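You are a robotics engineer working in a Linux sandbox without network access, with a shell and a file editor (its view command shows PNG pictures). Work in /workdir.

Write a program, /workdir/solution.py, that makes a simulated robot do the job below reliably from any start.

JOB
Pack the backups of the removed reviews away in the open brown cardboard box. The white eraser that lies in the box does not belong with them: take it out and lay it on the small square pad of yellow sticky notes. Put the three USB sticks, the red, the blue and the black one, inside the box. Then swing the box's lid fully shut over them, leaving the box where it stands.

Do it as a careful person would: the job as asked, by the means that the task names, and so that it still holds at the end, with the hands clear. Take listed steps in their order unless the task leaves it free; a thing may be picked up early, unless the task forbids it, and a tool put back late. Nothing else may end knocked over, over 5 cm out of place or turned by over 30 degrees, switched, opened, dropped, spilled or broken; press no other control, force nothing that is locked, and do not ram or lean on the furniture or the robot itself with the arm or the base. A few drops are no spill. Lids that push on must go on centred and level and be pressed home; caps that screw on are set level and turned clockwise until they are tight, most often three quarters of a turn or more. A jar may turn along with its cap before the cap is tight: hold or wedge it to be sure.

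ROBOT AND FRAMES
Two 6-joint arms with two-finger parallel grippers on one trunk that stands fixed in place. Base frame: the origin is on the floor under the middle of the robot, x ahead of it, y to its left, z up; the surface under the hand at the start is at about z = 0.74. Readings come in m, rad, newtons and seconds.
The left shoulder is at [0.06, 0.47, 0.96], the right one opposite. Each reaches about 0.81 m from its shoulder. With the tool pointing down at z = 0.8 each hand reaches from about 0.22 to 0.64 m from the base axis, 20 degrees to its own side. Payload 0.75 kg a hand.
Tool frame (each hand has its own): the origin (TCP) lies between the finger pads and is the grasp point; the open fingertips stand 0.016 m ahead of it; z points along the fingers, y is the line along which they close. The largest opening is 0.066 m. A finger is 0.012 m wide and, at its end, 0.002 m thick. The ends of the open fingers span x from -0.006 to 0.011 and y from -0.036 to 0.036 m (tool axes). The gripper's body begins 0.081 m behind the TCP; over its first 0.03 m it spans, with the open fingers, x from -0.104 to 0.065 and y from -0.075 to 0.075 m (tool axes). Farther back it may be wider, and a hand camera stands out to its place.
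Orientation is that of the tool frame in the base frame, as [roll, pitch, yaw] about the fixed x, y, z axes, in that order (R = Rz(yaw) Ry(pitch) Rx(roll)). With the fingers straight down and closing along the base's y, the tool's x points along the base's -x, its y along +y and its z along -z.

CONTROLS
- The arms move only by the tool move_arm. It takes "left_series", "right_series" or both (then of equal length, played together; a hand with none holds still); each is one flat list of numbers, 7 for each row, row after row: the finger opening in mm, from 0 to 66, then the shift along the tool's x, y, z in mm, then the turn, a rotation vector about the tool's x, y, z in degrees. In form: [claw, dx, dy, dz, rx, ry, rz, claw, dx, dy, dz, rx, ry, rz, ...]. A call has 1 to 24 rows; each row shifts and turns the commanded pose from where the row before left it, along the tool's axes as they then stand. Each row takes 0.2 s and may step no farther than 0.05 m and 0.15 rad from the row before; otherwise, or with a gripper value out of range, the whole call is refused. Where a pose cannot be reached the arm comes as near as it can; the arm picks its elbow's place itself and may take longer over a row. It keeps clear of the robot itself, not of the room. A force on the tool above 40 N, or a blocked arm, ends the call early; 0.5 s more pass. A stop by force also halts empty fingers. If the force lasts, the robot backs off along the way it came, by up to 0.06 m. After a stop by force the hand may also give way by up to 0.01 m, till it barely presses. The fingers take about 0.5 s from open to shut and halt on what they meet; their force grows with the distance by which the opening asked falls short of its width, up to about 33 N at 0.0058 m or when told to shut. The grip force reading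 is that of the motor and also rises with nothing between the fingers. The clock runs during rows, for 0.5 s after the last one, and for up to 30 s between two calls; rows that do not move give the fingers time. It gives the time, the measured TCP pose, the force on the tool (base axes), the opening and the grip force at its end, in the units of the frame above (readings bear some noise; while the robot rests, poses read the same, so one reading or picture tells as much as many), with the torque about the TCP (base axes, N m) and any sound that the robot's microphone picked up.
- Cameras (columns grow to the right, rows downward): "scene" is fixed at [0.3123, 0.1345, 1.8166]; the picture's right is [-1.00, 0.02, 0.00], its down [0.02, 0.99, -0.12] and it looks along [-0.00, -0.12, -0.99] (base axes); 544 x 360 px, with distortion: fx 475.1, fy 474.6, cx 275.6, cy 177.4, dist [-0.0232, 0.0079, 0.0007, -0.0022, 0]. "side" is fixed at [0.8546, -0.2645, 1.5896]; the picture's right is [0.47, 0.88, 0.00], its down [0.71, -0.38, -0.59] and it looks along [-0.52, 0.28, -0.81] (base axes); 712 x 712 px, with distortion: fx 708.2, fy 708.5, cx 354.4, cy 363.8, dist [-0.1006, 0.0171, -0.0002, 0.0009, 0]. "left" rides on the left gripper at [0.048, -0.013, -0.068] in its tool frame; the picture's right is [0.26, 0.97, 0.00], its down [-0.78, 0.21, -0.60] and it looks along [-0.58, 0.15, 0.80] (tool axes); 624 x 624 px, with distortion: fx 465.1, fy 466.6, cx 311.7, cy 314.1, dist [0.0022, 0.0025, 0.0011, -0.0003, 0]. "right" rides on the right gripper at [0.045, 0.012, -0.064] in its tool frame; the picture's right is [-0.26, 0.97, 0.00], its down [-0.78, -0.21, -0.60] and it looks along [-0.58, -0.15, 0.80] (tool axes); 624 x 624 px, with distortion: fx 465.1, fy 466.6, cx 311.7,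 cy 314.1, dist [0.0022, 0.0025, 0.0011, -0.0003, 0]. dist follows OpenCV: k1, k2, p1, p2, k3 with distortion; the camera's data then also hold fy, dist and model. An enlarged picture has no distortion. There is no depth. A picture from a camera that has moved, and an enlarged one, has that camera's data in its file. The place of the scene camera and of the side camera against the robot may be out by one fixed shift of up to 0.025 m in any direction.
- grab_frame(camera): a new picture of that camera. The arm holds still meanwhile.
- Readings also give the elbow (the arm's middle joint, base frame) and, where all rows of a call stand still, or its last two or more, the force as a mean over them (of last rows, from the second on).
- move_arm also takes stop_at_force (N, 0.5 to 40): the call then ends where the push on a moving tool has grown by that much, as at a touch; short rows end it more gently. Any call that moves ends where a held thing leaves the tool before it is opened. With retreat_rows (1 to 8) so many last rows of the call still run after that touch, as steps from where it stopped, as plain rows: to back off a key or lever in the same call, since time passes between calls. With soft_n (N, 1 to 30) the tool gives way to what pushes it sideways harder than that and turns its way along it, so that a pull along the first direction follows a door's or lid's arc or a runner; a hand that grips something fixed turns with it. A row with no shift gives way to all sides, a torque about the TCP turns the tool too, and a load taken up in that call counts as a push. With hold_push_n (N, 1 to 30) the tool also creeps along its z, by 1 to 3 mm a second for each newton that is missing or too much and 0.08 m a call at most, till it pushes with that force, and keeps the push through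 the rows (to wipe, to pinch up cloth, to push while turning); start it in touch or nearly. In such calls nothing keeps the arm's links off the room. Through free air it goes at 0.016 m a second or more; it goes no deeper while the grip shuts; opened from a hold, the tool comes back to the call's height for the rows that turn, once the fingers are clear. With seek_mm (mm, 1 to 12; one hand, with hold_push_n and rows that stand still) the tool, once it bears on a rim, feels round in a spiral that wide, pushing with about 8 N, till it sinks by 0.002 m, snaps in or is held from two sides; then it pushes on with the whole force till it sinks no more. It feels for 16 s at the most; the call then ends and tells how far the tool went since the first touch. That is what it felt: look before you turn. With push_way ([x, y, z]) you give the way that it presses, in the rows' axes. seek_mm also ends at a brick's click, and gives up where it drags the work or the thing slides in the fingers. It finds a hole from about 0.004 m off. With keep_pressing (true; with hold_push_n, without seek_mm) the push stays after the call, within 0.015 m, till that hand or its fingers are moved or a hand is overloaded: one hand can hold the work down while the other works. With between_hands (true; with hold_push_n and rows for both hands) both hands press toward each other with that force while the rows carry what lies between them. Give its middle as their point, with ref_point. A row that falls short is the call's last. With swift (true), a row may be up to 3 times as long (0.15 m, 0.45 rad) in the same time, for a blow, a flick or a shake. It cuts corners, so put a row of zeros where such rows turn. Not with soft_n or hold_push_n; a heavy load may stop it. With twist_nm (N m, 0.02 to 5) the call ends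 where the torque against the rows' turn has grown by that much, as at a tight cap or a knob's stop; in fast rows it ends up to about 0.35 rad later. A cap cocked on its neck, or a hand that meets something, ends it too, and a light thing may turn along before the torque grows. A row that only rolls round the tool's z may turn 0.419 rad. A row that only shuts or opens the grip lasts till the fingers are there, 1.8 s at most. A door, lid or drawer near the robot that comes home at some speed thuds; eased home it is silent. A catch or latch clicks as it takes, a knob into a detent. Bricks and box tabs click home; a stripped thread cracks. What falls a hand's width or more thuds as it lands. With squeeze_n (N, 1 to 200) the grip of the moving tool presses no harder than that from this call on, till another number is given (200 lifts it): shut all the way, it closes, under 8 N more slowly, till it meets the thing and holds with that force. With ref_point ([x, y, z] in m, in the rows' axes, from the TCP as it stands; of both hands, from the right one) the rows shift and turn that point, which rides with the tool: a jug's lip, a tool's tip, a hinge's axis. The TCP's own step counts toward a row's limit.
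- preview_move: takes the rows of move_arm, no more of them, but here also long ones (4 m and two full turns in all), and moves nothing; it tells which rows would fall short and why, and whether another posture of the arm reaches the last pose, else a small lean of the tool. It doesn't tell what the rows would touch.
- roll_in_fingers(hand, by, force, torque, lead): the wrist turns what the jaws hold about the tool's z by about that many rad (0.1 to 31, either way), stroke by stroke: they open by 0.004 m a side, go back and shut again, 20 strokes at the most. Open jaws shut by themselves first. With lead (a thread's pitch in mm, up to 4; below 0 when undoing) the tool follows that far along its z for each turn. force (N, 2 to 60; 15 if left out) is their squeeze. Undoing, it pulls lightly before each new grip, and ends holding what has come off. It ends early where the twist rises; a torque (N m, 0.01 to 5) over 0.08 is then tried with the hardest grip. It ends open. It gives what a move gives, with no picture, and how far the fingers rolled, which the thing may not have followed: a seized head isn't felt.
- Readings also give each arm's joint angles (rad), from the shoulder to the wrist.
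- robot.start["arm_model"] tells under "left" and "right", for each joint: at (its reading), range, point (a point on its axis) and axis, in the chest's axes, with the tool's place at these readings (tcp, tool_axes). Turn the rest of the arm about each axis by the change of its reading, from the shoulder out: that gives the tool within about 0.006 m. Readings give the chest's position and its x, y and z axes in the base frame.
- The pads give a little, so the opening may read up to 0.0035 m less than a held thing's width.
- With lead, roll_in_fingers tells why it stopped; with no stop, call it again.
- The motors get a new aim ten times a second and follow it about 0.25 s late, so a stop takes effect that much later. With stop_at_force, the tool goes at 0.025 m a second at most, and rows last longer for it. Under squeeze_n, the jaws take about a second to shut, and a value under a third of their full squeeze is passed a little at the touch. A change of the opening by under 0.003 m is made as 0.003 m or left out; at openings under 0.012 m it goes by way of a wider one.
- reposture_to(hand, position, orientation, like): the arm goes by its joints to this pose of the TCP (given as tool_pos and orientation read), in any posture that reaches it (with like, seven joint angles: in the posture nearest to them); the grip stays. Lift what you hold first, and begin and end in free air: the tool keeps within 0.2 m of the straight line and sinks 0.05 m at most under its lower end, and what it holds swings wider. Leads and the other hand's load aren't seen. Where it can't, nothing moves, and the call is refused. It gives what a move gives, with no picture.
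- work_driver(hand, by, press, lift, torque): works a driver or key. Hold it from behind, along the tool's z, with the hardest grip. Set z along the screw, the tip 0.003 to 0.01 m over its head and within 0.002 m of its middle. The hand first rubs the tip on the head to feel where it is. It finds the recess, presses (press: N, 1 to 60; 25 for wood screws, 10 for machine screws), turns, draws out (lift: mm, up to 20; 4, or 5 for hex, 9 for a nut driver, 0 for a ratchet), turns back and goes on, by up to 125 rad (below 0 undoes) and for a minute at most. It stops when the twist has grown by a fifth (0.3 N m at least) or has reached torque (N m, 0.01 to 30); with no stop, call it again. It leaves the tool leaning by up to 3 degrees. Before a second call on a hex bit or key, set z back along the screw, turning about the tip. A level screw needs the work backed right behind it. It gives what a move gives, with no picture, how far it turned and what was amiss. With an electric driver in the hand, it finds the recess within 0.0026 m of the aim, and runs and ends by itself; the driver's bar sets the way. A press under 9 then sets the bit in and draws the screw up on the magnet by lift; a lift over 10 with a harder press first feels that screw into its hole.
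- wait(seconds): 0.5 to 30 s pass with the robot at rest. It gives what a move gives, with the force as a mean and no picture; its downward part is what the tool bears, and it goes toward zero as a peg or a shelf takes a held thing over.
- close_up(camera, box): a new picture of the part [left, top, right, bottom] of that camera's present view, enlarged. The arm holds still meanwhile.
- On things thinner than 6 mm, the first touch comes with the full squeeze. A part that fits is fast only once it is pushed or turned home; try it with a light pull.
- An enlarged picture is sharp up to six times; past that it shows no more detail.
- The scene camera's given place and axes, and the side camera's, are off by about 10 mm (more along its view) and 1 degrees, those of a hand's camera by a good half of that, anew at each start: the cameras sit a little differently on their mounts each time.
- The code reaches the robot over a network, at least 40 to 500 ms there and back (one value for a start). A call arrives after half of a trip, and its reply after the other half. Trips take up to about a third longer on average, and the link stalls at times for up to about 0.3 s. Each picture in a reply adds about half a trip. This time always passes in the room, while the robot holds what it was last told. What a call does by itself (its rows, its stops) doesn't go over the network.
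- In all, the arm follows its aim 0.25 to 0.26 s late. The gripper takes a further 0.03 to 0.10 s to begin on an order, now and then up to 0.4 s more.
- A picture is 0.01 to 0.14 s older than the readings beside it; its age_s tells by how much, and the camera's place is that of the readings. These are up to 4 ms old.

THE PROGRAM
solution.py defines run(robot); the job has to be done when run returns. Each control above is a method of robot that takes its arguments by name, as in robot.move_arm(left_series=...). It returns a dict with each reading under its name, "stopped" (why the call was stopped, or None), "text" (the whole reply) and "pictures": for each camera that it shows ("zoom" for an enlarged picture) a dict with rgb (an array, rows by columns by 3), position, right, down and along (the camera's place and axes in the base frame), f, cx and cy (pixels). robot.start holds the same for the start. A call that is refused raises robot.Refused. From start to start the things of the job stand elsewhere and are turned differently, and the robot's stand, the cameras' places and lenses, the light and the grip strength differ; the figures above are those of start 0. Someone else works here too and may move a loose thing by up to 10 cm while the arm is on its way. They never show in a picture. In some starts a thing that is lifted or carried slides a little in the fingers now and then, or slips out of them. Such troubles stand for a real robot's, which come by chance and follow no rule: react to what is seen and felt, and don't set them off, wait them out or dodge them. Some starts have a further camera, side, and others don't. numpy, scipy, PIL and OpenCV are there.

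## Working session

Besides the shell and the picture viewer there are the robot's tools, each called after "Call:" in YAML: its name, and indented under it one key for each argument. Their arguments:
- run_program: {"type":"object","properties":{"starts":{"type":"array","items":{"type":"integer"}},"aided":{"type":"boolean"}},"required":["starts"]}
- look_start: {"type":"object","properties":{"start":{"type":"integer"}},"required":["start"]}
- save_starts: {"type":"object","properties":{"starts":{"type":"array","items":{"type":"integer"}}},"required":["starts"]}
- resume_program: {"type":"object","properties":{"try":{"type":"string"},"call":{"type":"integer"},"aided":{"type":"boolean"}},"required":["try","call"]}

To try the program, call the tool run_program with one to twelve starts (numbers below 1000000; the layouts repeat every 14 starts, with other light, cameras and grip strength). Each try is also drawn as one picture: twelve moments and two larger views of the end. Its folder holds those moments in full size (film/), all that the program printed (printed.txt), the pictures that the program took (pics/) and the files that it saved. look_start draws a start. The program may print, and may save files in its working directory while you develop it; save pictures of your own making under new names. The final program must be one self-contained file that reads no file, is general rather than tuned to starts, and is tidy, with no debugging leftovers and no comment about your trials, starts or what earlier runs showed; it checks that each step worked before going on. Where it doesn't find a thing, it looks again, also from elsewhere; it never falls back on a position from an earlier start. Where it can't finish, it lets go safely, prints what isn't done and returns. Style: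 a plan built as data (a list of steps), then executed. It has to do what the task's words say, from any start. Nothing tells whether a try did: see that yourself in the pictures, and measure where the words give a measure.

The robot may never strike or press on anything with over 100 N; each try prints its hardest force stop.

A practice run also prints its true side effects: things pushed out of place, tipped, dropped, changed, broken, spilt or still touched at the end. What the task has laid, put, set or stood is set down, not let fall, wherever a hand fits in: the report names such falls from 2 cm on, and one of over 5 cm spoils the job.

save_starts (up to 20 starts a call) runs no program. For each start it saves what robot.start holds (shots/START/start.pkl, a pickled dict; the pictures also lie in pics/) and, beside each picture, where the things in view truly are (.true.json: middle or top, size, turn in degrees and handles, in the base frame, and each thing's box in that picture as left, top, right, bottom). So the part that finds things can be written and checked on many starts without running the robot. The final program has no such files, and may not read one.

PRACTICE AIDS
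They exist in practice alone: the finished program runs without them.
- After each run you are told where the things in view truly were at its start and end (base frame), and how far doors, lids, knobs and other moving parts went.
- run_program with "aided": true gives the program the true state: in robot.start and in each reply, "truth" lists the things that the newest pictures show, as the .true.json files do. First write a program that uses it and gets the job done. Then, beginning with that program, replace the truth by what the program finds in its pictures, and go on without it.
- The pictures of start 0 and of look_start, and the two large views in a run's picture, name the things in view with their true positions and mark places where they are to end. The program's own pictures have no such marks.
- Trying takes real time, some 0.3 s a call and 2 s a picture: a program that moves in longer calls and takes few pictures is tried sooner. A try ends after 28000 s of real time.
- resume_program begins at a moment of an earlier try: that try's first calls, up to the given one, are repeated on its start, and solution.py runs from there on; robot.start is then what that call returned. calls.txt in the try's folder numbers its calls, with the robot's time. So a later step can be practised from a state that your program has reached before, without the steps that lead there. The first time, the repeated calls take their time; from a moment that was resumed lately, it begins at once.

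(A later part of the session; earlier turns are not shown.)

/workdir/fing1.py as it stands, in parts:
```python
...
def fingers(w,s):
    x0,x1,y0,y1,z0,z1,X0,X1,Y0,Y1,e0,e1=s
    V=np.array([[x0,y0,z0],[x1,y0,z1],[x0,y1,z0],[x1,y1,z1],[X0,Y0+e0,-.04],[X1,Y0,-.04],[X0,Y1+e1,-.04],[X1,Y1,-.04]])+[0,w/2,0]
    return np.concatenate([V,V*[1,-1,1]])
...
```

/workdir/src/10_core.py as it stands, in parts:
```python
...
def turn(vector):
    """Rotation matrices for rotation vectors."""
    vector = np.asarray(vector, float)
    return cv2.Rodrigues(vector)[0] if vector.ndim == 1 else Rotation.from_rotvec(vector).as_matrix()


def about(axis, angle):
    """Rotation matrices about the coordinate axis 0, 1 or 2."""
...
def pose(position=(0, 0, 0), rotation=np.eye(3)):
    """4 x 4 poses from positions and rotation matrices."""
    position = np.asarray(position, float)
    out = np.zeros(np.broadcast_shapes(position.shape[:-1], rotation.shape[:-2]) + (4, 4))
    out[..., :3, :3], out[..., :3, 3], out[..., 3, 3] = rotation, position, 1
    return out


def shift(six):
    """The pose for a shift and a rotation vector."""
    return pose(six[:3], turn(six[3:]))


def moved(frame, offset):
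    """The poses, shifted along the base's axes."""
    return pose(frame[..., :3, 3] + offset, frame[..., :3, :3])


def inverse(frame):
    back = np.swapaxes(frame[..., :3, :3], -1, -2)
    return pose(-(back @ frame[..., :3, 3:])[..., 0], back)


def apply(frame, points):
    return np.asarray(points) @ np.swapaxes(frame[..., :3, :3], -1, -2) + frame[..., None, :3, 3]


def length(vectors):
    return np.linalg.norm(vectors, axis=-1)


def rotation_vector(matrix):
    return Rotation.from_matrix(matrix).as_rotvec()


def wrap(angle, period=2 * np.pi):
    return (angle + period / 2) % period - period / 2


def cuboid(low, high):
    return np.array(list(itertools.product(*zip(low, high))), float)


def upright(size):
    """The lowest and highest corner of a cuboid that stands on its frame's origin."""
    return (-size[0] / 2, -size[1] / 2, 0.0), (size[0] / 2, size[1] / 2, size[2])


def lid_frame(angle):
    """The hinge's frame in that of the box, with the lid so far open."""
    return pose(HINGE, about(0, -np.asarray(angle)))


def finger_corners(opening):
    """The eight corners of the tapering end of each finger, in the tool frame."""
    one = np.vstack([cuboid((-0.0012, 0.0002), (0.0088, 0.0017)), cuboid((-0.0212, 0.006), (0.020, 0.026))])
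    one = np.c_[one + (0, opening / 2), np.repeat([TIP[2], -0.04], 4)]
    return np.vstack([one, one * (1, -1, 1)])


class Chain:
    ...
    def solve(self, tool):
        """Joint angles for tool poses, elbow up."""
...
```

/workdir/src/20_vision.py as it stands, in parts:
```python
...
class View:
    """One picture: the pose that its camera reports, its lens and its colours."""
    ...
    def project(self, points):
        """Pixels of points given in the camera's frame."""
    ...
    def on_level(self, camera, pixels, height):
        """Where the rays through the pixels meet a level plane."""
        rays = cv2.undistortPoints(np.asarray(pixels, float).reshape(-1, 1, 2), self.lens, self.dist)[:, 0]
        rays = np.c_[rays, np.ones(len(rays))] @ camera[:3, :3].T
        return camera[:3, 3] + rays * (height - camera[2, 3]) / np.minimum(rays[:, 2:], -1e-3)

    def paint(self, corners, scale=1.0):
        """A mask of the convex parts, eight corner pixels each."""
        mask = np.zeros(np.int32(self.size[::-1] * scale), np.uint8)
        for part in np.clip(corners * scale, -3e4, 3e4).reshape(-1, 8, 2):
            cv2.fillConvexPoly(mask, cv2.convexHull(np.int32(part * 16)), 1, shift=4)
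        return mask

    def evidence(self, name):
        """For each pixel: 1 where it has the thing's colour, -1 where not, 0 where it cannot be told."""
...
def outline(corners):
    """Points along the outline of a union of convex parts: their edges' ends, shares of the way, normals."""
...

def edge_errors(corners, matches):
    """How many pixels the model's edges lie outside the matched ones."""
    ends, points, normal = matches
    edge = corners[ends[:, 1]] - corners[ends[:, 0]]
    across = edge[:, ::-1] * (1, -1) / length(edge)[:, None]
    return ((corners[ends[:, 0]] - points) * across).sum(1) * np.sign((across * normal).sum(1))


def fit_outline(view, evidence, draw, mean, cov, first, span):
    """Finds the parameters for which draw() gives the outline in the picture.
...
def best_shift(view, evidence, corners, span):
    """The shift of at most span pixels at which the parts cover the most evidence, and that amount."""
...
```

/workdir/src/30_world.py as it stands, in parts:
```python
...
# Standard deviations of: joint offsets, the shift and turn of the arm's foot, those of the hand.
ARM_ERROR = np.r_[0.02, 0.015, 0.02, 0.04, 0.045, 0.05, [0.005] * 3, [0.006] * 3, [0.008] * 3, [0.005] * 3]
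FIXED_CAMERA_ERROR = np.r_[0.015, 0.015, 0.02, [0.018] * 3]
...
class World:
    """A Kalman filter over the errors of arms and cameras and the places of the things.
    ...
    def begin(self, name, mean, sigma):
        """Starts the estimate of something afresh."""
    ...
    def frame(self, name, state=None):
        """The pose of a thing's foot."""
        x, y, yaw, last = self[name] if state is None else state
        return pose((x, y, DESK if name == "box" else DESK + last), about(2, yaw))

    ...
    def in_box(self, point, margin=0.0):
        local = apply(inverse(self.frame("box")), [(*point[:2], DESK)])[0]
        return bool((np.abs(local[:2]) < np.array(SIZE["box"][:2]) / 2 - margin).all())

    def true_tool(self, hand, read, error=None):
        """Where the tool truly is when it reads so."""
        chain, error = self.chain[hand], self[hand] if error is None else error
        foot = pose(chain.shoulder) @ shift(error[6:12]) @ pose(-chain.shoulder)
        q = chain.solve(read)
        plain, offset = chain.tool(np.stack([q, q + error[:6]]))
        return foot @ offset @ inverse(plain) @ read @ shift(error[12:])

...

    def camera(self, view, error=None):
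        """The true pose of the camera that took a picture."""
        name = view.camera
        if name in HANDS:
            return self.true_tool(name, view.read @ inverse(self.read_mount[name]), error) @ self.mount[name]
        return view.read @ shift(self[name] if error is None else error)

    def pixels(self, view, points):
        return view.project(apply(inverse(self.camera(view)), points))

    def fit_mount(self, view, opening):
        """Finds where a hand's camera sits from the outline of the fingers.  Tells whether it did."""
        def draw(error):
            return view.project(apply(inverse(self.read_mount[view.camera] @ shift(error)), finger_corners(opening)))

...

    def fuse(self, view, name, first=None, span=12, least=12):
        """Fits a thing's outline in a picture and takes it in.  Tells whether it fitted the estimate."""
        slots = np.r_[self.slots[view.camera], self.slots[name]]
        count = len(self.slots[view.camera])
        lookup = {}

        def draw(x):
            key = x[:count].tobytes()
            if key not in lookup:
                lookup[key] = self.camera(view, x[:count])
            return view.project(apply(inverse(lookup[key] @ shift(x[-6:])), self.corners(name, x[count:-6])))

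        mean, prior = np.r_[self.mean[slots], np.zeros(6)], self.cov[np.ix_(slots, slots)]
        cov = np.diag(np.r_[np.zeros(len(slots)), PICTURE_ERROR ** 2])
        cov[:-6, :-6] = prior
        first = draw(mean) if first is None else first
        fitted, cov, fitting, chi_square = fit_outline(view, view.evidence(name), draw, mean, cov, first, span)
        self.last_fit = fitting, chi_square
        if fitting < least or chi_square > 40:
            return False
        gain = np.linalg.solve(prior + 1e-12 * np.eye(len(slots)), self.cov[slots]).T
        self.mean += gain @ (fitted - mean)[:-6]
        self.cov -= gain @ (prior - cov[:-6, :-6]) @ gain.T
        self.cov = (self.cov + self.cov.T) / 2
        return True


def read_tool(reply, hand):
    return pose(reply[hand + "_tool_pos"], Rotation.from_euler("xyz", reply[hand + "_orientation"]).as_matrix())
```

```bash
cd /workdir; python3 - <<'E'
import re
s=open('src/30_world.py').read()
s=s.replace("[0.008] * 3, [0.005] * 3]","[0.0025] * 3, [0.005] * 3]")
a=s.index("    def true_tool(");b=s.index("    def camera(")
s=s[:a]+'''    def foot(self, hand, error):
        shoulder = self.chain[hand].shoulder
        return pose(shoulder) @ shift(error[6:12]) @ pose(-shoulder)

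    def true_tool(self, hand, read, error=None):
        """Where the tool truly is when it reads so."""
        chain, error = self.chain[hand], self[hand] if error is None else error
        q = chain.solve(read)
        plain, offset = chain.tool(np.stack([q, q + error[:6]]))
        return self.foot(hand, error) @ offset @ inverse(plain) @ read @ shift(error[12:])

    def joints(self, hand, tool):
        """The joint angles, as they would read, at which the tool truly has these poses."""
        error = self[hand]
        return self.chain[hand].solve(inverse(self.foot(hand, error)) @ tool @ inverse(shift(error[12:]))) - error[:6]

    def links(self, hand, q):
        """True poses of forearm, wrist link and tool at these joint readings."""
        error = self[hand]
        fore, palm, tool = (self.foot(hand, error) @ link for link in self.chain[hand].links(q + error[:6]))
        return fore, palm, tool @ shift(error[12:])

    def strain(self, hand, q):
        """How far joint readings lie outside the arm's good range, as read or in truth."""
        chain = self.chain[hand]
        return np.maximum(chain.strain(q), chain.strain(q + self[hand][:6] * (0, 0, 1, 0, 0, 0)))

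'''+s[b:]
s=s.replace('''    def fuse(self, view, name, first=None, span=12, least=12):
        """Fits a thing's outline in a picture and takes it in.  Tells whether it fitted the estimate."""
''','''    def evidence(self, view, name, inside):
        """The thing's evidence, without what the box hides of things inside or outside it."""
        if name == "box" or "box" not in self:
            return view.evidence(name)
        box = self.pixels(view, self.corners("box"))
        hidden = view.paint(box[8:] if inside else box)
        if inside:
            hidden |= 1 - view.paint(np.repeat(box[1:8:2], 2, axis=0))
        reach = 3 + 2 * int(np.ptp(box, axis=0).max() / 60)
        return view.evidence(name) * (cv2.dilate(hidden, np.ones((reach, reach), np.uint8)) == 0)

    def floor_at(self, point, name):
        """The height over the desk of what a thing at this point lies on."""
        if "box" in self and self.in_box(point):
            return FLOOR
        if name != "pad" and "pad" in self and length(point[:2] - self["pad"][:2]) < SIZE["pad"][0] / 2:
            return SIZE["pad"][2]
        return 0.0

    def candidates(self, view, name):
        """States of the blobs that have the thing's colour and size, best first."""
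        camera, size, found = self.camera(view), np.array(SIZE[name]), []
        for inside in (False, True):
            mask = np.uint8(self.evidence(view, name, inside) > 0.1)
            mask = cv2.morphologyEx(mask, cv2.MORPH_CLOSE, np.ones((3, 3), np.uint8))
            contours, family = cv2.findContours(mask, cv2.RETR_CCOMP, cv2.CHAIN_APPROX_SIMPLE)
            for k, contour in enumerate(contours):
                if family[0, k, 3] >= 0 or cv2.contourArea(contour) < 20:
                    continue
                hull = cv2.convexHull(contour)[:, 0]
                rim = view.on_level(camera, hull, DESK + inside * FLOOR + size[2] / 2)[:, :2]
                middle, sides, angle = cv2.minAreaRect(np.float32(rim * 1000))
                middle, yaw = np.array(middle) / 1000, np.radians(angle + 90 * (sides[1] > sides[0]))
                ratio = np.sort(sides)[::-1] / 1000 / size[:2]
                solid = cv2.contourArea(contour) / cv2.contourArea(hull)
                if (0.75 < ratio[0] < 1.4 and 0.45 < ratio[1] < 1.2 + 1.4 * size[2] / size[1] and solid > 0.6
                        and within_reach(middle) and inside == ("box" in self and self.in_box(middle))):
                    found.append((length(np.log(ratio)), np.r_[middle, yaw, self.floor_at(middle, name)]))
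        return [state for _, state in sorted(found, key=lambda entry: entry[0])]

    def spot(self, view, name, near=None):
        """Looks for a small thing anywhere in a picture, nearest to a point first.  Tells whether it is there."""
        states = self.candidates(view, name)
        if near is not None:
            states.sort(key=lambda state: length(state[:2] - near[:2]))
        for state in states[:4]:
            kept = self.mean.copy(), self.cov.copy(), dict(self.slots)
            self.begin(name, state, (0.02, 0.02, 0.3, 0.0005))
            if self.fuse(view, name, span=6 if view.camera in self.fixed else 12):
                return True
            self.mean, self.cov, self.slots = kept
        return False

    def box_guess(self, views, lid):
        """The box's state that covers the brown best in all the pictures; the first one gives its place."""
        point, best = self.brown_spot(views[0]), (-np.inf, None)
        if point is None:
            return None
        camera = self.camera(views[0])
        for yaw in np.radians(np.arange(0, 360, 6)):
            state, score = np.r_[point[:2], yaw, lid], 0.0
            for view in views:
                corners = self.pixels(view, self.corners("box", state))
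                offset, cover = best_shift(view, view.evidence("box"), corners, 0.22 * view.lens[0, 0])
                score += cover / max(np.maximum(view.evidence("box"), 0).sum(), 1000)
                if view is views[0]:
                    ends = view.on_level(camera, [corners.mean(0), corners.mean(0) + offset], DESK + 0.09)
                    state[:2] += (ends[1] - ends[0])[:2]
            best = max(best, (score, state), key=lambda entry: entry[0])
        return best[1]

    def brown_spot(self, view):
        """The middle of the largest patch of cardboard within reach, or None."""
        _, _, stats, middles = cv2.connectedComponentsWithStats(np.uint8(view.evidence("box") > 0.3))
        camera = self.camera(view)
        for k in 1 + np.argsort(-stats[1:, cv2.CC_STAT_AREA])[:5]:
            point = view.on_level(camera, middles[k], DESK + 0.08)[0]
            area = stats[k, cv2.CC_STAT_AREA] * (length(point - camera[:3, 3]) / view.lens[0, 0]) ** 2
            if area > 0.006 and within_reach(point):
                return point
        return None

    def fuse_box(self, view, span=0):
        """Takes in the box's outline, which may lie up to span pixels from where it is expected."""
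        first = self.pixels(view, self.corners("box"))
        if span:
            first = first + best_shift(view, view.evidence("box"), first, span)[0]
        return self.fuse(view, "box", first, 24 if view.camera in HANDS else 8)

    def fuse(self, view, name, first=None, span=12):
        """Fits a thing's outline in a picture and takes it in.  Tells whether it agreed with the estimate."""
''')
s=s.replace('''        fitted, cov, fitting, chi_square = fit_outline(view, view.evidence(name), draw, mean, cov, first, span)
        self.last_fit = fitting, chi_square
        if fitting < least or chi_square > 40:
            return False
''','''        evidence = self.evidence(view, name, name != "box" and "box" in self and self.in_box(self[name]))
        fitted, cov, fitting, chi_square = fit_outline(view, evidence, draw, mean, cov, first, span)
        visible = count_visible(evidence, draw(fitted))
        LOG("fuse", view.camera, name, fitting, visible, round(chi_square, 1))  #DEV
        if fitting < max(14, 0.5 * visible) or chi_square > 40:
            return False
''')
s+='''
def within_reach(point):
    return 0.15 < point[0] < 0.72 and abs(point[1]) < 0.62

'''
open('src/30_world.py','w').write(s)
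s=open('src/20_vision.py').read()
s=s.replace('''def edge_errors(''','''def count_visible(evidence, corners):
    """The number of outline points at which the picture can tell the thing from its ground."""
    ends, share, normal = outline(corners)
    if not len(ends):
        return 0
    points = corners[ends[:, 0]] * (1 - share) + corners[ends[:, 1]] * share
    grid = np.float32(np.stack([points - 3 * normal, points + 3 * normal]))
    inside, outside = cv2.remap(evidence, grid[..., 0], grid[..., 1], cv2.INTER_NEAREST, borderValue=0)
    return int(((inside != 0) & (outside < 0)).sum())


def edge_errors(''')
open('src/20_vision.py','w').write(s)
E
cat > src/40_plan.py <<'E'

# ---------------------------------------------------------------- clearance

def skin(corners, spacing):
    """Points over the surface of a block with eight corners, given in mm or as cuboid() orders them."""
    block = np.reshape(corners, (2, 2, 2, 3))
    counts = [2 + int(length(np.diff(block, axis=k)).max() / spacing) for k in range(3)]
    grid = np.stack(np.meshgrid(*[np.linspace(0, 1, n) for n in counts], indexing="ij"), -1).reshape(-1, 3)
    grid = grid[((grid == 0) | (grid == 1)).any(1)]
    return np.einsum("ni,nj,nk,ijkc->nc", *np.stack([1 - grid.T, grid.T], -1), block)


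def taper(front, back, spacing):
    """The skin between two rectangles, each (x0, x1, y0, y1, z) in mm."""
    corners = [(x, y, end[4]) for end in (front, back) for x in end[:2] for y in end[2:4]]
    return skin(np.array(corners) / 1000, spacing)


FINGER = np.vstack([taper((-1.2, 8.8, 0.2, 1.7, 16), (-21, 20, 6, 26, -40), 0.009),
                    taper((-24, 24, 6, 27, -47), (-28, 28, 6, 28, -56), 0.015),
                    taper((-21, 21, 6, 27, -64), (-21, 21, 6, 27, -75), 0.025)])
GRIPPER = np.vstack([taper((-19, 19, -76, 76, -75), (-27, 27, -76, 76, -98), 0.012),
                     taper((-40, 40, -20, 20, -95), (-30, 30, -24, 24, -135), 0.018),
                     taper((-106, -50, -27, 27, -90), (-106, -35, -27, 27, -145), 0.018)])
WRIST_LINK = taper((-30, 30, -32, 32, 70), (-20, 20, -32, 32, -20), 0.018)
FOREARM = np.vstack([taper((-25, 25, -32, 32, 15), (-25, 25, -32, 32, -110), 0.018),
                     taper((-18, 18, -18, 18, -120), (-18, 18, -18, 18, -280), 0.019)])
PLATFORM = ((-0.3, -0.7, 0.70), (0.20, 0.7, 0.86))


def block_distance(points, low, high):
    """Signed distance of points from a block along the axes."""
    low, high = np.float32(low), np.float32(high)
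    x, y, z = (np.abs(points[..., k] - (low[k] + high[k]) / 2) - (high[k] - low[k]) / 2 for k in range(3))
    outside = np.sqrt(np.maximum(x, 0) ** 2 + np.maximum(y, 0) ** 2 + np.maximum(z, 0) ** 2)
    return outside + np.minimum(np.maximum(np.maximum(x, y), z), 0)


def wall_distance(points):
    """Signed distance from the box's four walls, for points in its frame."""
    x, y = (np.abs(points[..., k]) - (SIZE["box"][k] - WALL) / 2 for k in range(2))
    flat = np.abs(np.hypot(np.maximum(x, 0), np.maximum(y, 0)) + np.minimum(np.maximum(x, y), 0)) - WALL / 2
    above = points[..., 2] - SIZE["box"][2]
    return np.hypot(np.maximum(flat, 0), np.maximum(above, 0)) + np.minimum(np.maximum(flat, above), 0)


def full_size(name):
    """A thing's size, with room for a stick's plug at either end."""
    return np.array(SIZE[name]) + (2 * PLUG * (name in STICKS), 0, 0)


def seen_from(frame, points):
    return apply(np.float32(inverse(frame)), points)


class Room:
    """Measures how near one arm, and what it holds, comes to the things round it."""

    def __init__(self, world, hand, held=None, grip=None, ignore=()):
        self.world, self.hand = world, hand
        lens = world.mount[hand] @ pose((0, 0, -0.012))
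        self.gripper = np.vstack([GRIPPER, apply(lens, skin(cuboid([-0.009] * 3, [0.009] * 3), 0.012))])
        self.load = np.zeros((0, 3)) if held is None else apply(grip, skin(cuboid(*upright(full_size(held))), 0.012))
        self.things = [name for name in ("eraser", "pad") + STICKS if name in world and name != held and name not in ignore]

    def points(self, q, opening):
        """Points of the load and fingers, and of the rest of the arm."""
        fore, palm, tool = map(np.float32, self.world.links(self.hand, q))
        finger = FINGER + np.multiply.outer(np.broadcast_to(opening, q.shape[:-1]) / 2, (0, 1, 0))[..., None, :]
        near = [apply(tool, np.float32(part)) for part in (self.load, finger, finger * (1, -1, 1))]
        far = [apply(frame, np.float32(part)) for frame, part in ((tool, self.gripper), (palm, WRIST_LINK), (fore, FOREARM))]
        return np.concatenate(near, -2), np.concatenate(far, -2)

    def gaps(self, q, opening, lid=None):
        """The least distances from the box's walls, from its lid, and from everything else."""
        near, far = self.points(q, opening)
        both, box = np.concatenate([near, far], -2), self.world.frame("box")
        walls = wall_distance(seen_from(box, both)).min(-1)
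        local = seen_from(box @ lid_frame(self.world["box"][3] if lid is None else lid), both)
        cover = np.minimum(block_distance(local, *LID), block_distance(local, *FLAP)).min(-1)
        rest = np.minimum(far[..., 2].min(-1) - DESK - 0.02, block_distance(both[..., ::3, :], *PLATFORM).min(-1) - 0.01)
        position = near[..., 0, :]
        for name in self.things:
            if (length(position - self.world.frame(name)[:3, 3]) < 0.15).any():
                local = seen_from(self.world.frame(name), near)
                rest = np.minimum(rest, block_distance(local, *upright(full_size(name))).min(-1))
        return np.stack([walls, cover, rest], -1)

    def height(self, q, opening):
        """How high the lowest point of fingers and load is over the desk."""
        return self.points(q, opening)[0][..., 2].min(-1) - DESK


def crowding(gap):
    """The cost of coming so near to something."""
    return np.exp(-np.maximum(gap, 0) / 0.004) * 10 + np.exp(-np.maximum(gap, 0) / 0.015) * 2 + np.maximum(-gap, 0) * 4000


def minimise(cost, low, high, quick=None, start=None):
    """Searches a box of parameters by rounds of sampling.  quick is a cheap part of the cost, to sift by."""
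    random = np.random.default_rng(0)
    low, high = np.array(low, float), np.array(high, float)
    if start is None:
        pool = random.uniform(low, high, (6000, len(low)))
        pool = pool[np.argsort(quick(pool))[:260]] if quick else pool[:260]
    else:
        pool = np.clip(start + random.normal(0, 0.02, (40, len(low))) * (high - low) * (np.arange(40) > 0)[:, None], low, high)
    costs = cost(pool)
    for spread in (0.12, 0.09, 0.07, 0.05, 0.04, 0.03, 0.02, 0.015, 0.01)[0 if start is None else 5:]:
        elite = np.argsort(costs)[:max(3, int(spread * 130))]
        pool, costs = pool[elite], costs[elite]
        young = pool[random.integers(len(pool), size=500)]
        young = np.clip(young + random.normal(0, spread, young.shape) * (high - low), low, high)
        young = young[np.argsort(quick(young) + random.exponential(3, 500))[:70]] if quick else young[:70]
        pool, costs = np.vstack([pool, young]), np.r_[costs, cost(young)]
    return pool[costs.argmin()], costs.min()


def plan_path(room, begin, end, opening):
    """Joint angles from begin to end, by way of up to two corners, clear of things and no higher than need be."""
    world, hand, random = room.world, room.hand, np.random.default_rng(1)
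    ends = np.stack([begin, end])
    tools = world.links(hand, ends)[2]
    at_ends = np.minimum(room.gaps(ends, opening).min(-1), room.height(ends, opening) - 0.03)

    def badness(corners):
        legs = []
        for a, b in zip(corners, corners[1:]):
            legs.append(np.linspace(a, b, 2 + int(np.abs((b - a) * (0.6, 0.6, 0.35, 0.2, 0.2, 0.08)).sum() / 0.02)))
        q = np.vstack(legs)
        tool = world.links(hand, q)[2]
        way = np.r_[0, np.cumsum(length(np.diff(apply(tool, [(0, 0, 0), (-0.08, 0, -0.1)]), axis=0)).max(-1))]
        wanted = np.minimum(0.035, np.minimum(at_ends[0] + 0.25 * way, at_ends[1] + 0.25 * (way[-1] - way)) - 0.003)
        gap = np.minimum(room.gaps(q, opening).min(-1), room.height(q, opening) - 0.03)
        short = np.maximum(wanted - gap, 0).max()
        return 60 * short + way[-1] + 0.05 * len(corners) + np.maximum(tool[:, 2, 3].max() - DESK - 0.15, 0), short

    def corner(share):
        tool = world.links(hand, begin + share * (end - begin))[2]
        inward = world.chain[hand].shoulder[:2] - tool[:2, 3]
        offset = np.r_[inward / length(inward) * random.uniform(0, 0.09) + random.normal(0, 0.03, 2), 0]
        offset[2] = random.uniform(min(tools[:, 2, 3].min(), DESK + 0.2), DESK + 0.33) - tool[2, 3]
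        return world.joints(hand, moved(tool, offset))

    best = [begin, end]
    cost, short = badness(best)
    for trial in range(600):
        if short <= 0 and (len(best) == 2 or trial > 90) or short < 0.006 and trial > 250:
            break
        if trial % 2 and trial > 40 and len(best) > 2:
            middle = [q + random.normal(0, 0.05, 6) for q in best[1:-1]]
        else:
            middle = [corner(share) for share in ([random.random()] if random.random() < 0.4 else random.uniform((0, 0.7), (0.3, 1)))]
        if max(world.strain(hand, q) for q in middle) == 0:
            trial_cost, trial_short = badness([begin, *middle, end])
            if trial_cost < cost:
                best, cost, short = [begin, *middle, end], trial_cost, trial_short
    LOG("path", len(best), "short %.4f" % short, "trials", trial)  #DEV
    return best[1:]


def pointing_down(yaw, lean=(0.0, 0.0)):
    """Tool rotations with the fingers down and the wrist leaning toward the base's x and y by lean."""
    lean = np.asarray(lean, float)
    tilt = np.stack([-lean[..., 1], lean[..., 0], np.zeros(lean.shape[:-1])], -1)
    return turn(tilt) @ about(2, yaw) @ about(1, np.pi)


def plan_view(world, hand, points, distance, roll=None, lowest=DESK + 0.28):
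    """Joint angles at which the hand's camera sees the points from above, clear of the fingers."""
    middle, mount = np.mean(points, axis=0), world.mount[hand]
    room = Room(world, hand) if "box" in world else None

    def joints(p):
        rotation = pointing_down(p[:, 0], p[:, 1:3])
        ray = np.c_[p[:, 3:5], np.ones(len(p))]
        aim = apply(mount, ray / length(ray)[:, None] * p[:, 5:6] * distance)
        return world.joints(hand, pose(middle - (rotation @ aim[..., None])[..., 0], rotation))

    def quick(p):
        q = joints(p)
        tool = world.links(hand, q)[2]
        seen = apply(inverse(tool @ mount), points)
        x, y = np.moveaxis(seen[..., :2] / np.maximum(seen[..., 2:], 0.01), -1, 0)
        outside = np.maximum(np.maximum(np.abs(x), np.abs(y)) - 0.58, 0) + np.maximum(np.minimum(np.abs(x) - 0.2, y + 0.28), 0)
        sight = tool[:, :3, 3] + tool[:, :3, :3] @ mount[:3, 3] - middle
        return (100 * world.strain(hand, q) + 30 * outside.mean(-1) + 200 * np.maximum(lowest - tool[:, 2, 3], 0)
                + 100 * np.maximum(0.24 - tool[:, 0, 3], 0) + 6 * (length(sight[:, :2]) / length(sight)) ** 2
                + 2 * length(p[:, 1:3]) ** 2 + 3 * (p[:, 5] - 1) ** 2 + 3 * np.abs(q[:, 5] - (roll or 0)) * (0.1 if roll is None else 1))

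    def cost(p):
        return quick(p) + (crowding(room.gaps(joints(p), 0.066).min(-1) - 0.03) if room and lowest < DESK + 0.27 else 0)

    return joints(minimise(cost, (-np.pi, -0.6, -0.6, -0.3, -0.5, 0.8), (np.pi, 0.6, 0.6, 0.3, 0.1, 1.6), quick)[0][None])[0]

E
cat > src/50_arm.py <<'E'

# ---------------------------------------------------------------- moving

FRICTION = np.array([0.003, 0.014, 0.004, 0.003, 0.004, 0.004])    # each joint trails its command by about this
SAG = np.array([0.0, 0.007, 0.0, 0.0, 0.0, 0.0])


class Stopped(Failed):
    """The robot ended a move early."""


class Arm:
    """Drives one arm along paths of joint angles, allowing for the friction and softness of its joints."""

    def __init__(self, robot, world, hand):
        self.robot, self.world, self.hand, self.chain = robot, world, hand, world.chain[hand]
        self.note(robot.start)
        self.aim, self.opening = self.read, 0.066
        self.sense, self.trim = np.zeros(6), np.zeros(6)
        self.goal = self.q

    def note(self, reply):
        self.read = read_tool(reply, self.hand)
        self.q = self.chain.solve(self.read)
        self.width = reply[self.hand + "_gripper_width"]
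        self.force = np.array(reply.get(self.hand + "_mean force", reply[self.hand + "_ft_force"]))

    @property
    def tool(self):
        return self.world.true_tool(self.hand, self.read)

    def command(self, q):
        return self.chain.tool(q + FRICTION * self.sense - SAG + self.trim)

    def play(self, aims, still=0, **options):
        """Sends the commanded poses as rows."""
        aims = list(aims)
        aims += [aims[-1] if aims else self.aim] * still
        for first in range(0, len(aims), 24):
            series = []
            for aim in aims[first:first + 24]:
                step = inverse(self.aim) @ aim
                series += [1000 * self.opening, *(1000 * step[:3, 3]), *np.degrees(rotation_vector(step[:3, :3]))]
                self.aim = aim
            reply = self.robot.move_arm(**{self.hand + "_series": [float(value) for value in series]}, **options)
            self.note(reply)
            HOOK(self, reply)  #DEV
            if reply["stopped"]:
                self.goal, self.aim = self.q, self.command(self.q)
                raise Stopped(reply["stopped"])

    def follow(self, path, pace=0.04, still=0):
        """Goes through the joint angles in one sweep that eases in and out, at most pace metres a row."""
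        path = np.vstack([self.q, path])
        fine = np.vstack([np.linspace(a, b, 25)[1:] for a, b in zip(path, path[1:])])
        aims, before = [self.aim], self.q
        for q in fine:
            self.sense = np.clip(self.sense + (q - before) / 0.002, -1, 1)
            aims.append(self.command(q))
            before = q
        aims = np.array(aims)
        steps = inverse(aims[:-1]) @ aims[1:]
        effort = np.maximum(length(steps[:, :3, 3]) / pace, length(rotation_vector(steps[:, :3, :3])) / min(4 * pace, 0.13))
        effort = np.r_[0, np.cumsum(effort + 1e-9)]
        rows = int(np.ceil(effort[-1] + 1.2 * min(effort[-1] / 2, 1)))
        speed = np.minimum(np.minimum(np.arange(rows) + 1, rows - np.arange(rows)) / 2, 1) if rows > 2 else np.ones(rows)
        places = np.interp(np.cumsum(speed) / speed.sum() * effort[-1], effort, np.arange(len(effort)))
        poses = []
        for place in places:
            k = min(int(place), len(steps) - 1)
            poses.append(aims[k] @ shift(np.r_[steps[k, :3, 3], rotation_vector(steps[k, :3, :3])] * (place - k)))
        self.goal = path[-1]
        self.play(poses, still)

    def miss(self):
        """How far the fingertips and the gripper's body are from where they should be."""
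        marks = apply(self.chain.tool(np.stack([self.q, self.goal])), [TIP, (0, 0.07, -0.08), (0, -0.07, -0.08)])
        return marks[0] - marks[1]

    def settle(self, within=0.001):
        """Corrects what is left of the error, in free air."""
        for _ in range(5):
            if length(self.miss()).max() < within:
                break
            error = self.goal - self.q
            agreed = np.sign(error) * self.sense > 0.5
            self.trim += np.clip(error, -0.03, 0.03) * np.where(agreed, 0.9, 0.3)
            self.follow([self.goal], still=1)
        LOG("settle", _, np.round(self.miss()[0] * 1000, 1), np.round(self.trim * 1000))  #DEV

    def line(self, tool, pace=0.02):
        """Takes the tool straight to a true pose."""
        step = inverse(self.tool) @ tool
        six = np.r_[step[:3, 3], rotation_vector(step[:3, :3])]
        self.follow(self.world.joints(self.hand, np.array([self.tool @ shift(six * k / 4) for k in range(1, 5)])), pace, 1)

    def travel(self, q, room, pace=0.04):
        """Goes round what is in the way to these joint angles."""
        for corner in plan_path(room, self.q, q, max(self.opening, self.width)):
            self.follow([corner], pace)

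    def grip(self, opening, rows=3, **options):
        self.opening = opening
        self.play([], rows, **options)

E
cat > build.py <<'E'
import sys,glob,re
# usage: build.py dev|final [tail files...]   (dev keeps the lines that end in #DEV)
mode=sys.argv[1];tail=sys.argv[2:]
files=sorted(glob.glob('src/[1-5]0_*.py'))+(tail or sorted(glob.glob('src/[6-9]0_*.py')))
s=''.join(open(f).read() for f in files)
if mode=='final':s=''.join(l for l in s.splitlines(True) if not l.rstrip().endswith('#DEV'))
else:s+='\n'+open('src/dev.py').read()
open('solution.py' if mode!='lib' else 'lib.py','w').write(s)
E
cat > src/dev.py <<'E'
import pickle, time, copy
np.set_printoptions(precision=4, suppress=True, linewidth=200)
VERBOSE = [True]
CLOCK = [0.0]
def LOG(*a):
    if VERBOSE[0]: print('[%.0f]' % CLOCK[0], *a)
TRUTH = {}
def HOOK(arm, reply):
    CLOCK[0] = reply['clock']
    if reply['stopped']: LOG('STOPPED', reply['stopped'])
    extra = [l for l in reply['text'].splitlines() if not l.startswith(('left', 'right', 'chest', 'clock', 'truth', 'stopped'))]
    if extra: LOG('TEXT', extra)
E
cat > t3.py <<'E'
from lib import *
import json,glob,sys
VERBOSE[0]=False
def truth(s):
    th={}
    for f in glob.glob(f'shots/{s}/pics/*.true.json'):
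        for t in json.load(open(f))['things']:th[(t['name'],tuple(t['centre']))]=t
    return list(th.values())
if __name__=='__main__':
  for s in range(60):
    st=pickle.load(open(f'shots/{s}/start.pkl','rb'));T=truth(s);W=World(st);t0=time.time()
    V={c:View(c,p) for c,p in st['pictures'].items()}
    mo=[W.fit_mount(V[h],.066) for h in HANDS]
    for h in HANDS:V[h].hidden=cv2.dilate(V[h].paint(V[h].project(apply(inverse(W.mount[h]),finger_corners(.066)))),np.ones((7,7),'u1'))
    b=[t for t in T if t['name']=='cardboard box'][0]
    g1=W.box_guess([V['scene']],LID_OPEN);g=W.box_guess([V['scene'],V['left'],V['right']],LID_OPEN)
    W.begin('box',g,(.03,.03,.15,.06));ok=W.fuse_box(V['scene'],20)
    res=[]
    for n in('eraser','pad')+STICKS:
        if W.spot(V['scene'],n):
            c=[t for t in T if t['name']=={'eraser':'eraser','pad':'sticky notes'}.get(n,'usb stick')]
            t=min(c,key=lambda t:length(W[n][:2]-t['centre'][:2]));e=W[n][:2]-t['centre'][:2]-(W['box'][:2]-b['centre'][:2])
            res.append('%2.0f/%3.0f'%(length(e)*1000,np.degrees(wrap(W[n][2]-np.radians(t['yaw']),np.pi/(2 if n=='pad' else 1)))))
        else:res.append('  --  ')
    print(s,all(mo),'yaw err %4.0f %4.0f %5.1f'%tuple(np.degrees(wrap(np.array([g1[2],g[2],W['box'][2]])-np.radians(b['yaw'])))),ok,'pos %2.0f'%(1000*length(W['box'][:2]-b['centre'][:2])),*res,'%.1f'%(time.time()-t0))
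E
python3 build.py lib /dev/null; python3 t3.py
```

```text
0 True yaw err    0    0  -0.2 True pos 19  3/  0  4/  0  9/ -1 138/ 52  8/  0 0.9
1 True yaw err   -1   -1   0.4 True pos 31  3/  0  8/  1  9/  0  5/  0   --   0.9
2 True yaw err    0    0  -0.5 True pos 24  1/  0  3/ -0  6/ -1 14/ -1  7/ -0 0.8
3 True yaw err    2    2  -0.5 True pos 27  1/ -0  4/ -0 11/ -1 10/ -0  6/ -1 1.0
4 True yaw err    0    0  -1.1 True pos  9  2/ -1  4/ -0  7/ -0  2/ -2  2/ -1 0.8
5 True yaw err   88   -2  -0.1 True pos 15  2/ -0   --    5/ -0  8/ -0  8/ -0 0.8
6 True yaw err   -1   -1  -0.7 True pos 19  6/ -2  9/ -0 10/  0  7/ -1 11/ -0 0.8
7 True yaw err   -3    3   0.9 True pos 12  3/  2  5/  1 12/  2  6/  2  9/  1 0.8
8 True yaw err   -1   -1  -0.3 True pos 26  3/ -0  4/ -0 12/-11 13/  1  6/  1 0.8
9 True yaw err   -2    4   0.7 True pos 22  2/  1   --    6/  1  7/  0 12/  1 0.8
10 True yaw err   -3   -3  -0.4 True pos  2  4/ -0  7/ -0 13/ -3  6/ -2  9/ -1 0.7
11 True yaw err   -2   -2   0.3 True pos 19  2/  0  5/  1  2/  2  4/  1  6/  0 0.8
12 True yaw err   -3    3   0.1 True pos 11  1/  0  8/  0 12/  1 16/ -0 14/  1 0.8
13 True yaw err    3   -3  -0.5 True pos 12 306/ 29 10/ -0  9/ -1 10/ -1   --   0.9
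14 True yaw err    0    0  -0.1 True pos 14  4/ -2 11/ -1  2/ -1  7/ -1   --   0.8
15 True yaw err   -1   -1   0.1 True pos 20  4/ -1  9/  0 11/ -0  8/ -0   --   0.9
16 True yaw err    0    0  -0.6 True pos  5  3/ -0  4/ -1  3/ -0 13/ -0  7/ -1 0.8
17 True yaw err    2   -4   0.1 True pos 31  4/  0  7/  0 10/ -1 13/  0 13/  0 0.9
18 True yaw err    0    0   0.8 True pos 25   --    2/  1   --     --     --   0.8
19 True yaw err   -2    4  -0.5 True pos  1   --   11/  2 13/  0  7/ -1  6/  0 0.8
20 True yaw err   -1   -1  -1.7 True pos 10  1/ -1  6/ -1 13/  1 14/ -1 16/ -2 0.8
21 True yaw err   -3   -3   1.0 True pos  3  1/  1  3/  1   --    2/  2  5/  1 0.8
22 True yaw err   -1   -7   1.2 True pos 12  1/ -0  8/  2  5/  2  4/  1  7/  1 0.8
23 True yaw err    4    4   1.3 True pos  7  1/  0  5/  1  9/ -1  6/  1 11/  1 0.8
24 True yaw err    3   -3   0.1 True pos 12  2/ -0  2/  1  8/ -1  6/ -1 14/  0 0.8
25 True yaw err   88   -2  -1.0 True pos 33  3/ -1  6/ -1 10/ -7 11/ -1  6/ -2 0.8
26 True yaw err   -3    3   0.5 True pos 16  2/  1  5/  1   --   15/  0 11/  1 0.8
27 True yaw err    3   -3  -0.3 True pos 20  0/  0  3/ -1  8/ -1 10/ -2   --   0.8
28 True yaw err    0    0   0.5 True pos 25  3/  2  4/  0 11/  0  2/  0  4/ -1 0.8
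29 True yaw err  179   -1   0.4 True pos 18  1/  1  3/  1  8/  0  7/  0  5/  0 0.8
30 True yaw err    0    0   0.1 True pos  3  4/ -0  5/  1  4/  1 17/  0 13/ -0 0.8
31 False yaw err    2    2  -0.6 True pos 25  5/ -1 10/ -1 11/ -2 11/ -0 10/ -0 0.8
32 True yaw err -180    0   0.0 True pos  5  3/  0  4/  1  7/  1  8/ -2  9/ -0 0.8
33 True yaw err   -2    4   0.1 True pos 17  4/ -1  6/  1  7/ -1 11/ -1 10/  0 0.8
34 True yaw err   -1   -1  -0.7 True pos 20  4/ -1  6/ -0 13/  1  5/ -0  6/  0 0.8
35 True yaw err    3    3   0.4 True pos 23  5/  0 11/ -0 16/  0  3/ -3   --   0.8
36 True yaw err   -1   -1   1.0 True pos 16  2/  1  7/ -0  6/  2 233/ 62  6/  1 0.9
37 True yaw err   -2 -176 -179.3 True pos 52 57/ -2 55/ -1 60/ -0 54/ -0 67/  0 0.8
38 True yaw err  -93   -3  -0.8 True pos  9  2/ -0  5/ -1   --   10/ -2 18/ -4 0.8
39 True yaw err  -92   -2   0.1 True pos 27  2/ -0  6/  0  1/ -1   --    6/ -1 0.8
40 True yaw err   -3    3   0.4 True pos 18  6/  0 12/ 36  9/  2 13/  1  6/  1 0.8
41 True yaw err    3   -3   0.3 True pos 18  3/  0 15/ -2 11/  5 11/  1   --   0.8
42 True yaw err    0    0   0.1 True pos 11  2/ -0  5/ -0  6/ -2  2/ -1 10/ -0 0.8
43 True yaw err   89   -1  -0.8 True pos 19  1/  0  8/ -0 12/ -1 10/ -2  9/ -1 0.8
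44 True yaw err    0    0  -0.9 True pos  6  2/ -1  4/ -1   --   17/-11   --   0.8
45 True yaw err    2    2  -1.0 True pos 11  1/ -1  7/ -0 12/ -1  9/ -1  8/  1 0.8
46 True yaw err    0    0   0.6 True pos 11  1/  0   --   11/  1 12/ -0   --   0.7
47 True yaw err   -2   -2  -1.0 True pos 12  2/ -1  6/ -1 11/ -1  6/  0  3/ -1 0.7
48 True yaw err   -1   -1  -0.2 True pos 19  2/ -0  7/ -0 16/  0  9/  1 11/ -1 0.8
49 True yaw err    3    3   0.7 True pos 33  3/ -1  6/  0 13/ -2  9/  1  3/ -0 0.8
50 True yaw err  -91   -1   0.8 True pos 21  2/  1  5/  0  4/  2  9/  0  5/  0 0.8
51 True yaw err   -2   -2  -0.1 True pos 25  5/ -0 11/ -0  3/ -0  6/  0 16/  0 0.8
52 True yaw err   -3   -3   0.0 True pos 24  3/ -0  5/ -0 11/ -0  9/  1 16/ -1 0.8
53 True yaw err   -2   -2  -0.7 True pos  6  2/ -1  3/  0   --   10/  5  8/ -1 0.8
54 True yaw err    3    3   0.2 True pos  9  5/  1   --   12/  1 14/  1  9/  1 0.8
55 True yaw err    3   -3   0.2 True pos  7  2/  1  6/ -0  8/ -1   --     --   0.8
56 True yaw err    0    0  -0.5 True pos 16   --    6/ -2  6/ -1  7/ -1 14/ -1 0.9
57 True yaw err  179   -1  -0.1 True pos 16  3/ -0  6/ -0  9/  1  9/ -0  7/ -0 0.8
58 True yaw err    0    0  -0.4 True pos 10  7/ -1  9/ -1  6/ -1 16/ -1 14/ -1 0.8
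59 True yaw err    2    2  -0.8 True pos  2  3/ -1  8/ -0 10/ -1 11/ -1  9/  0 0.8
```

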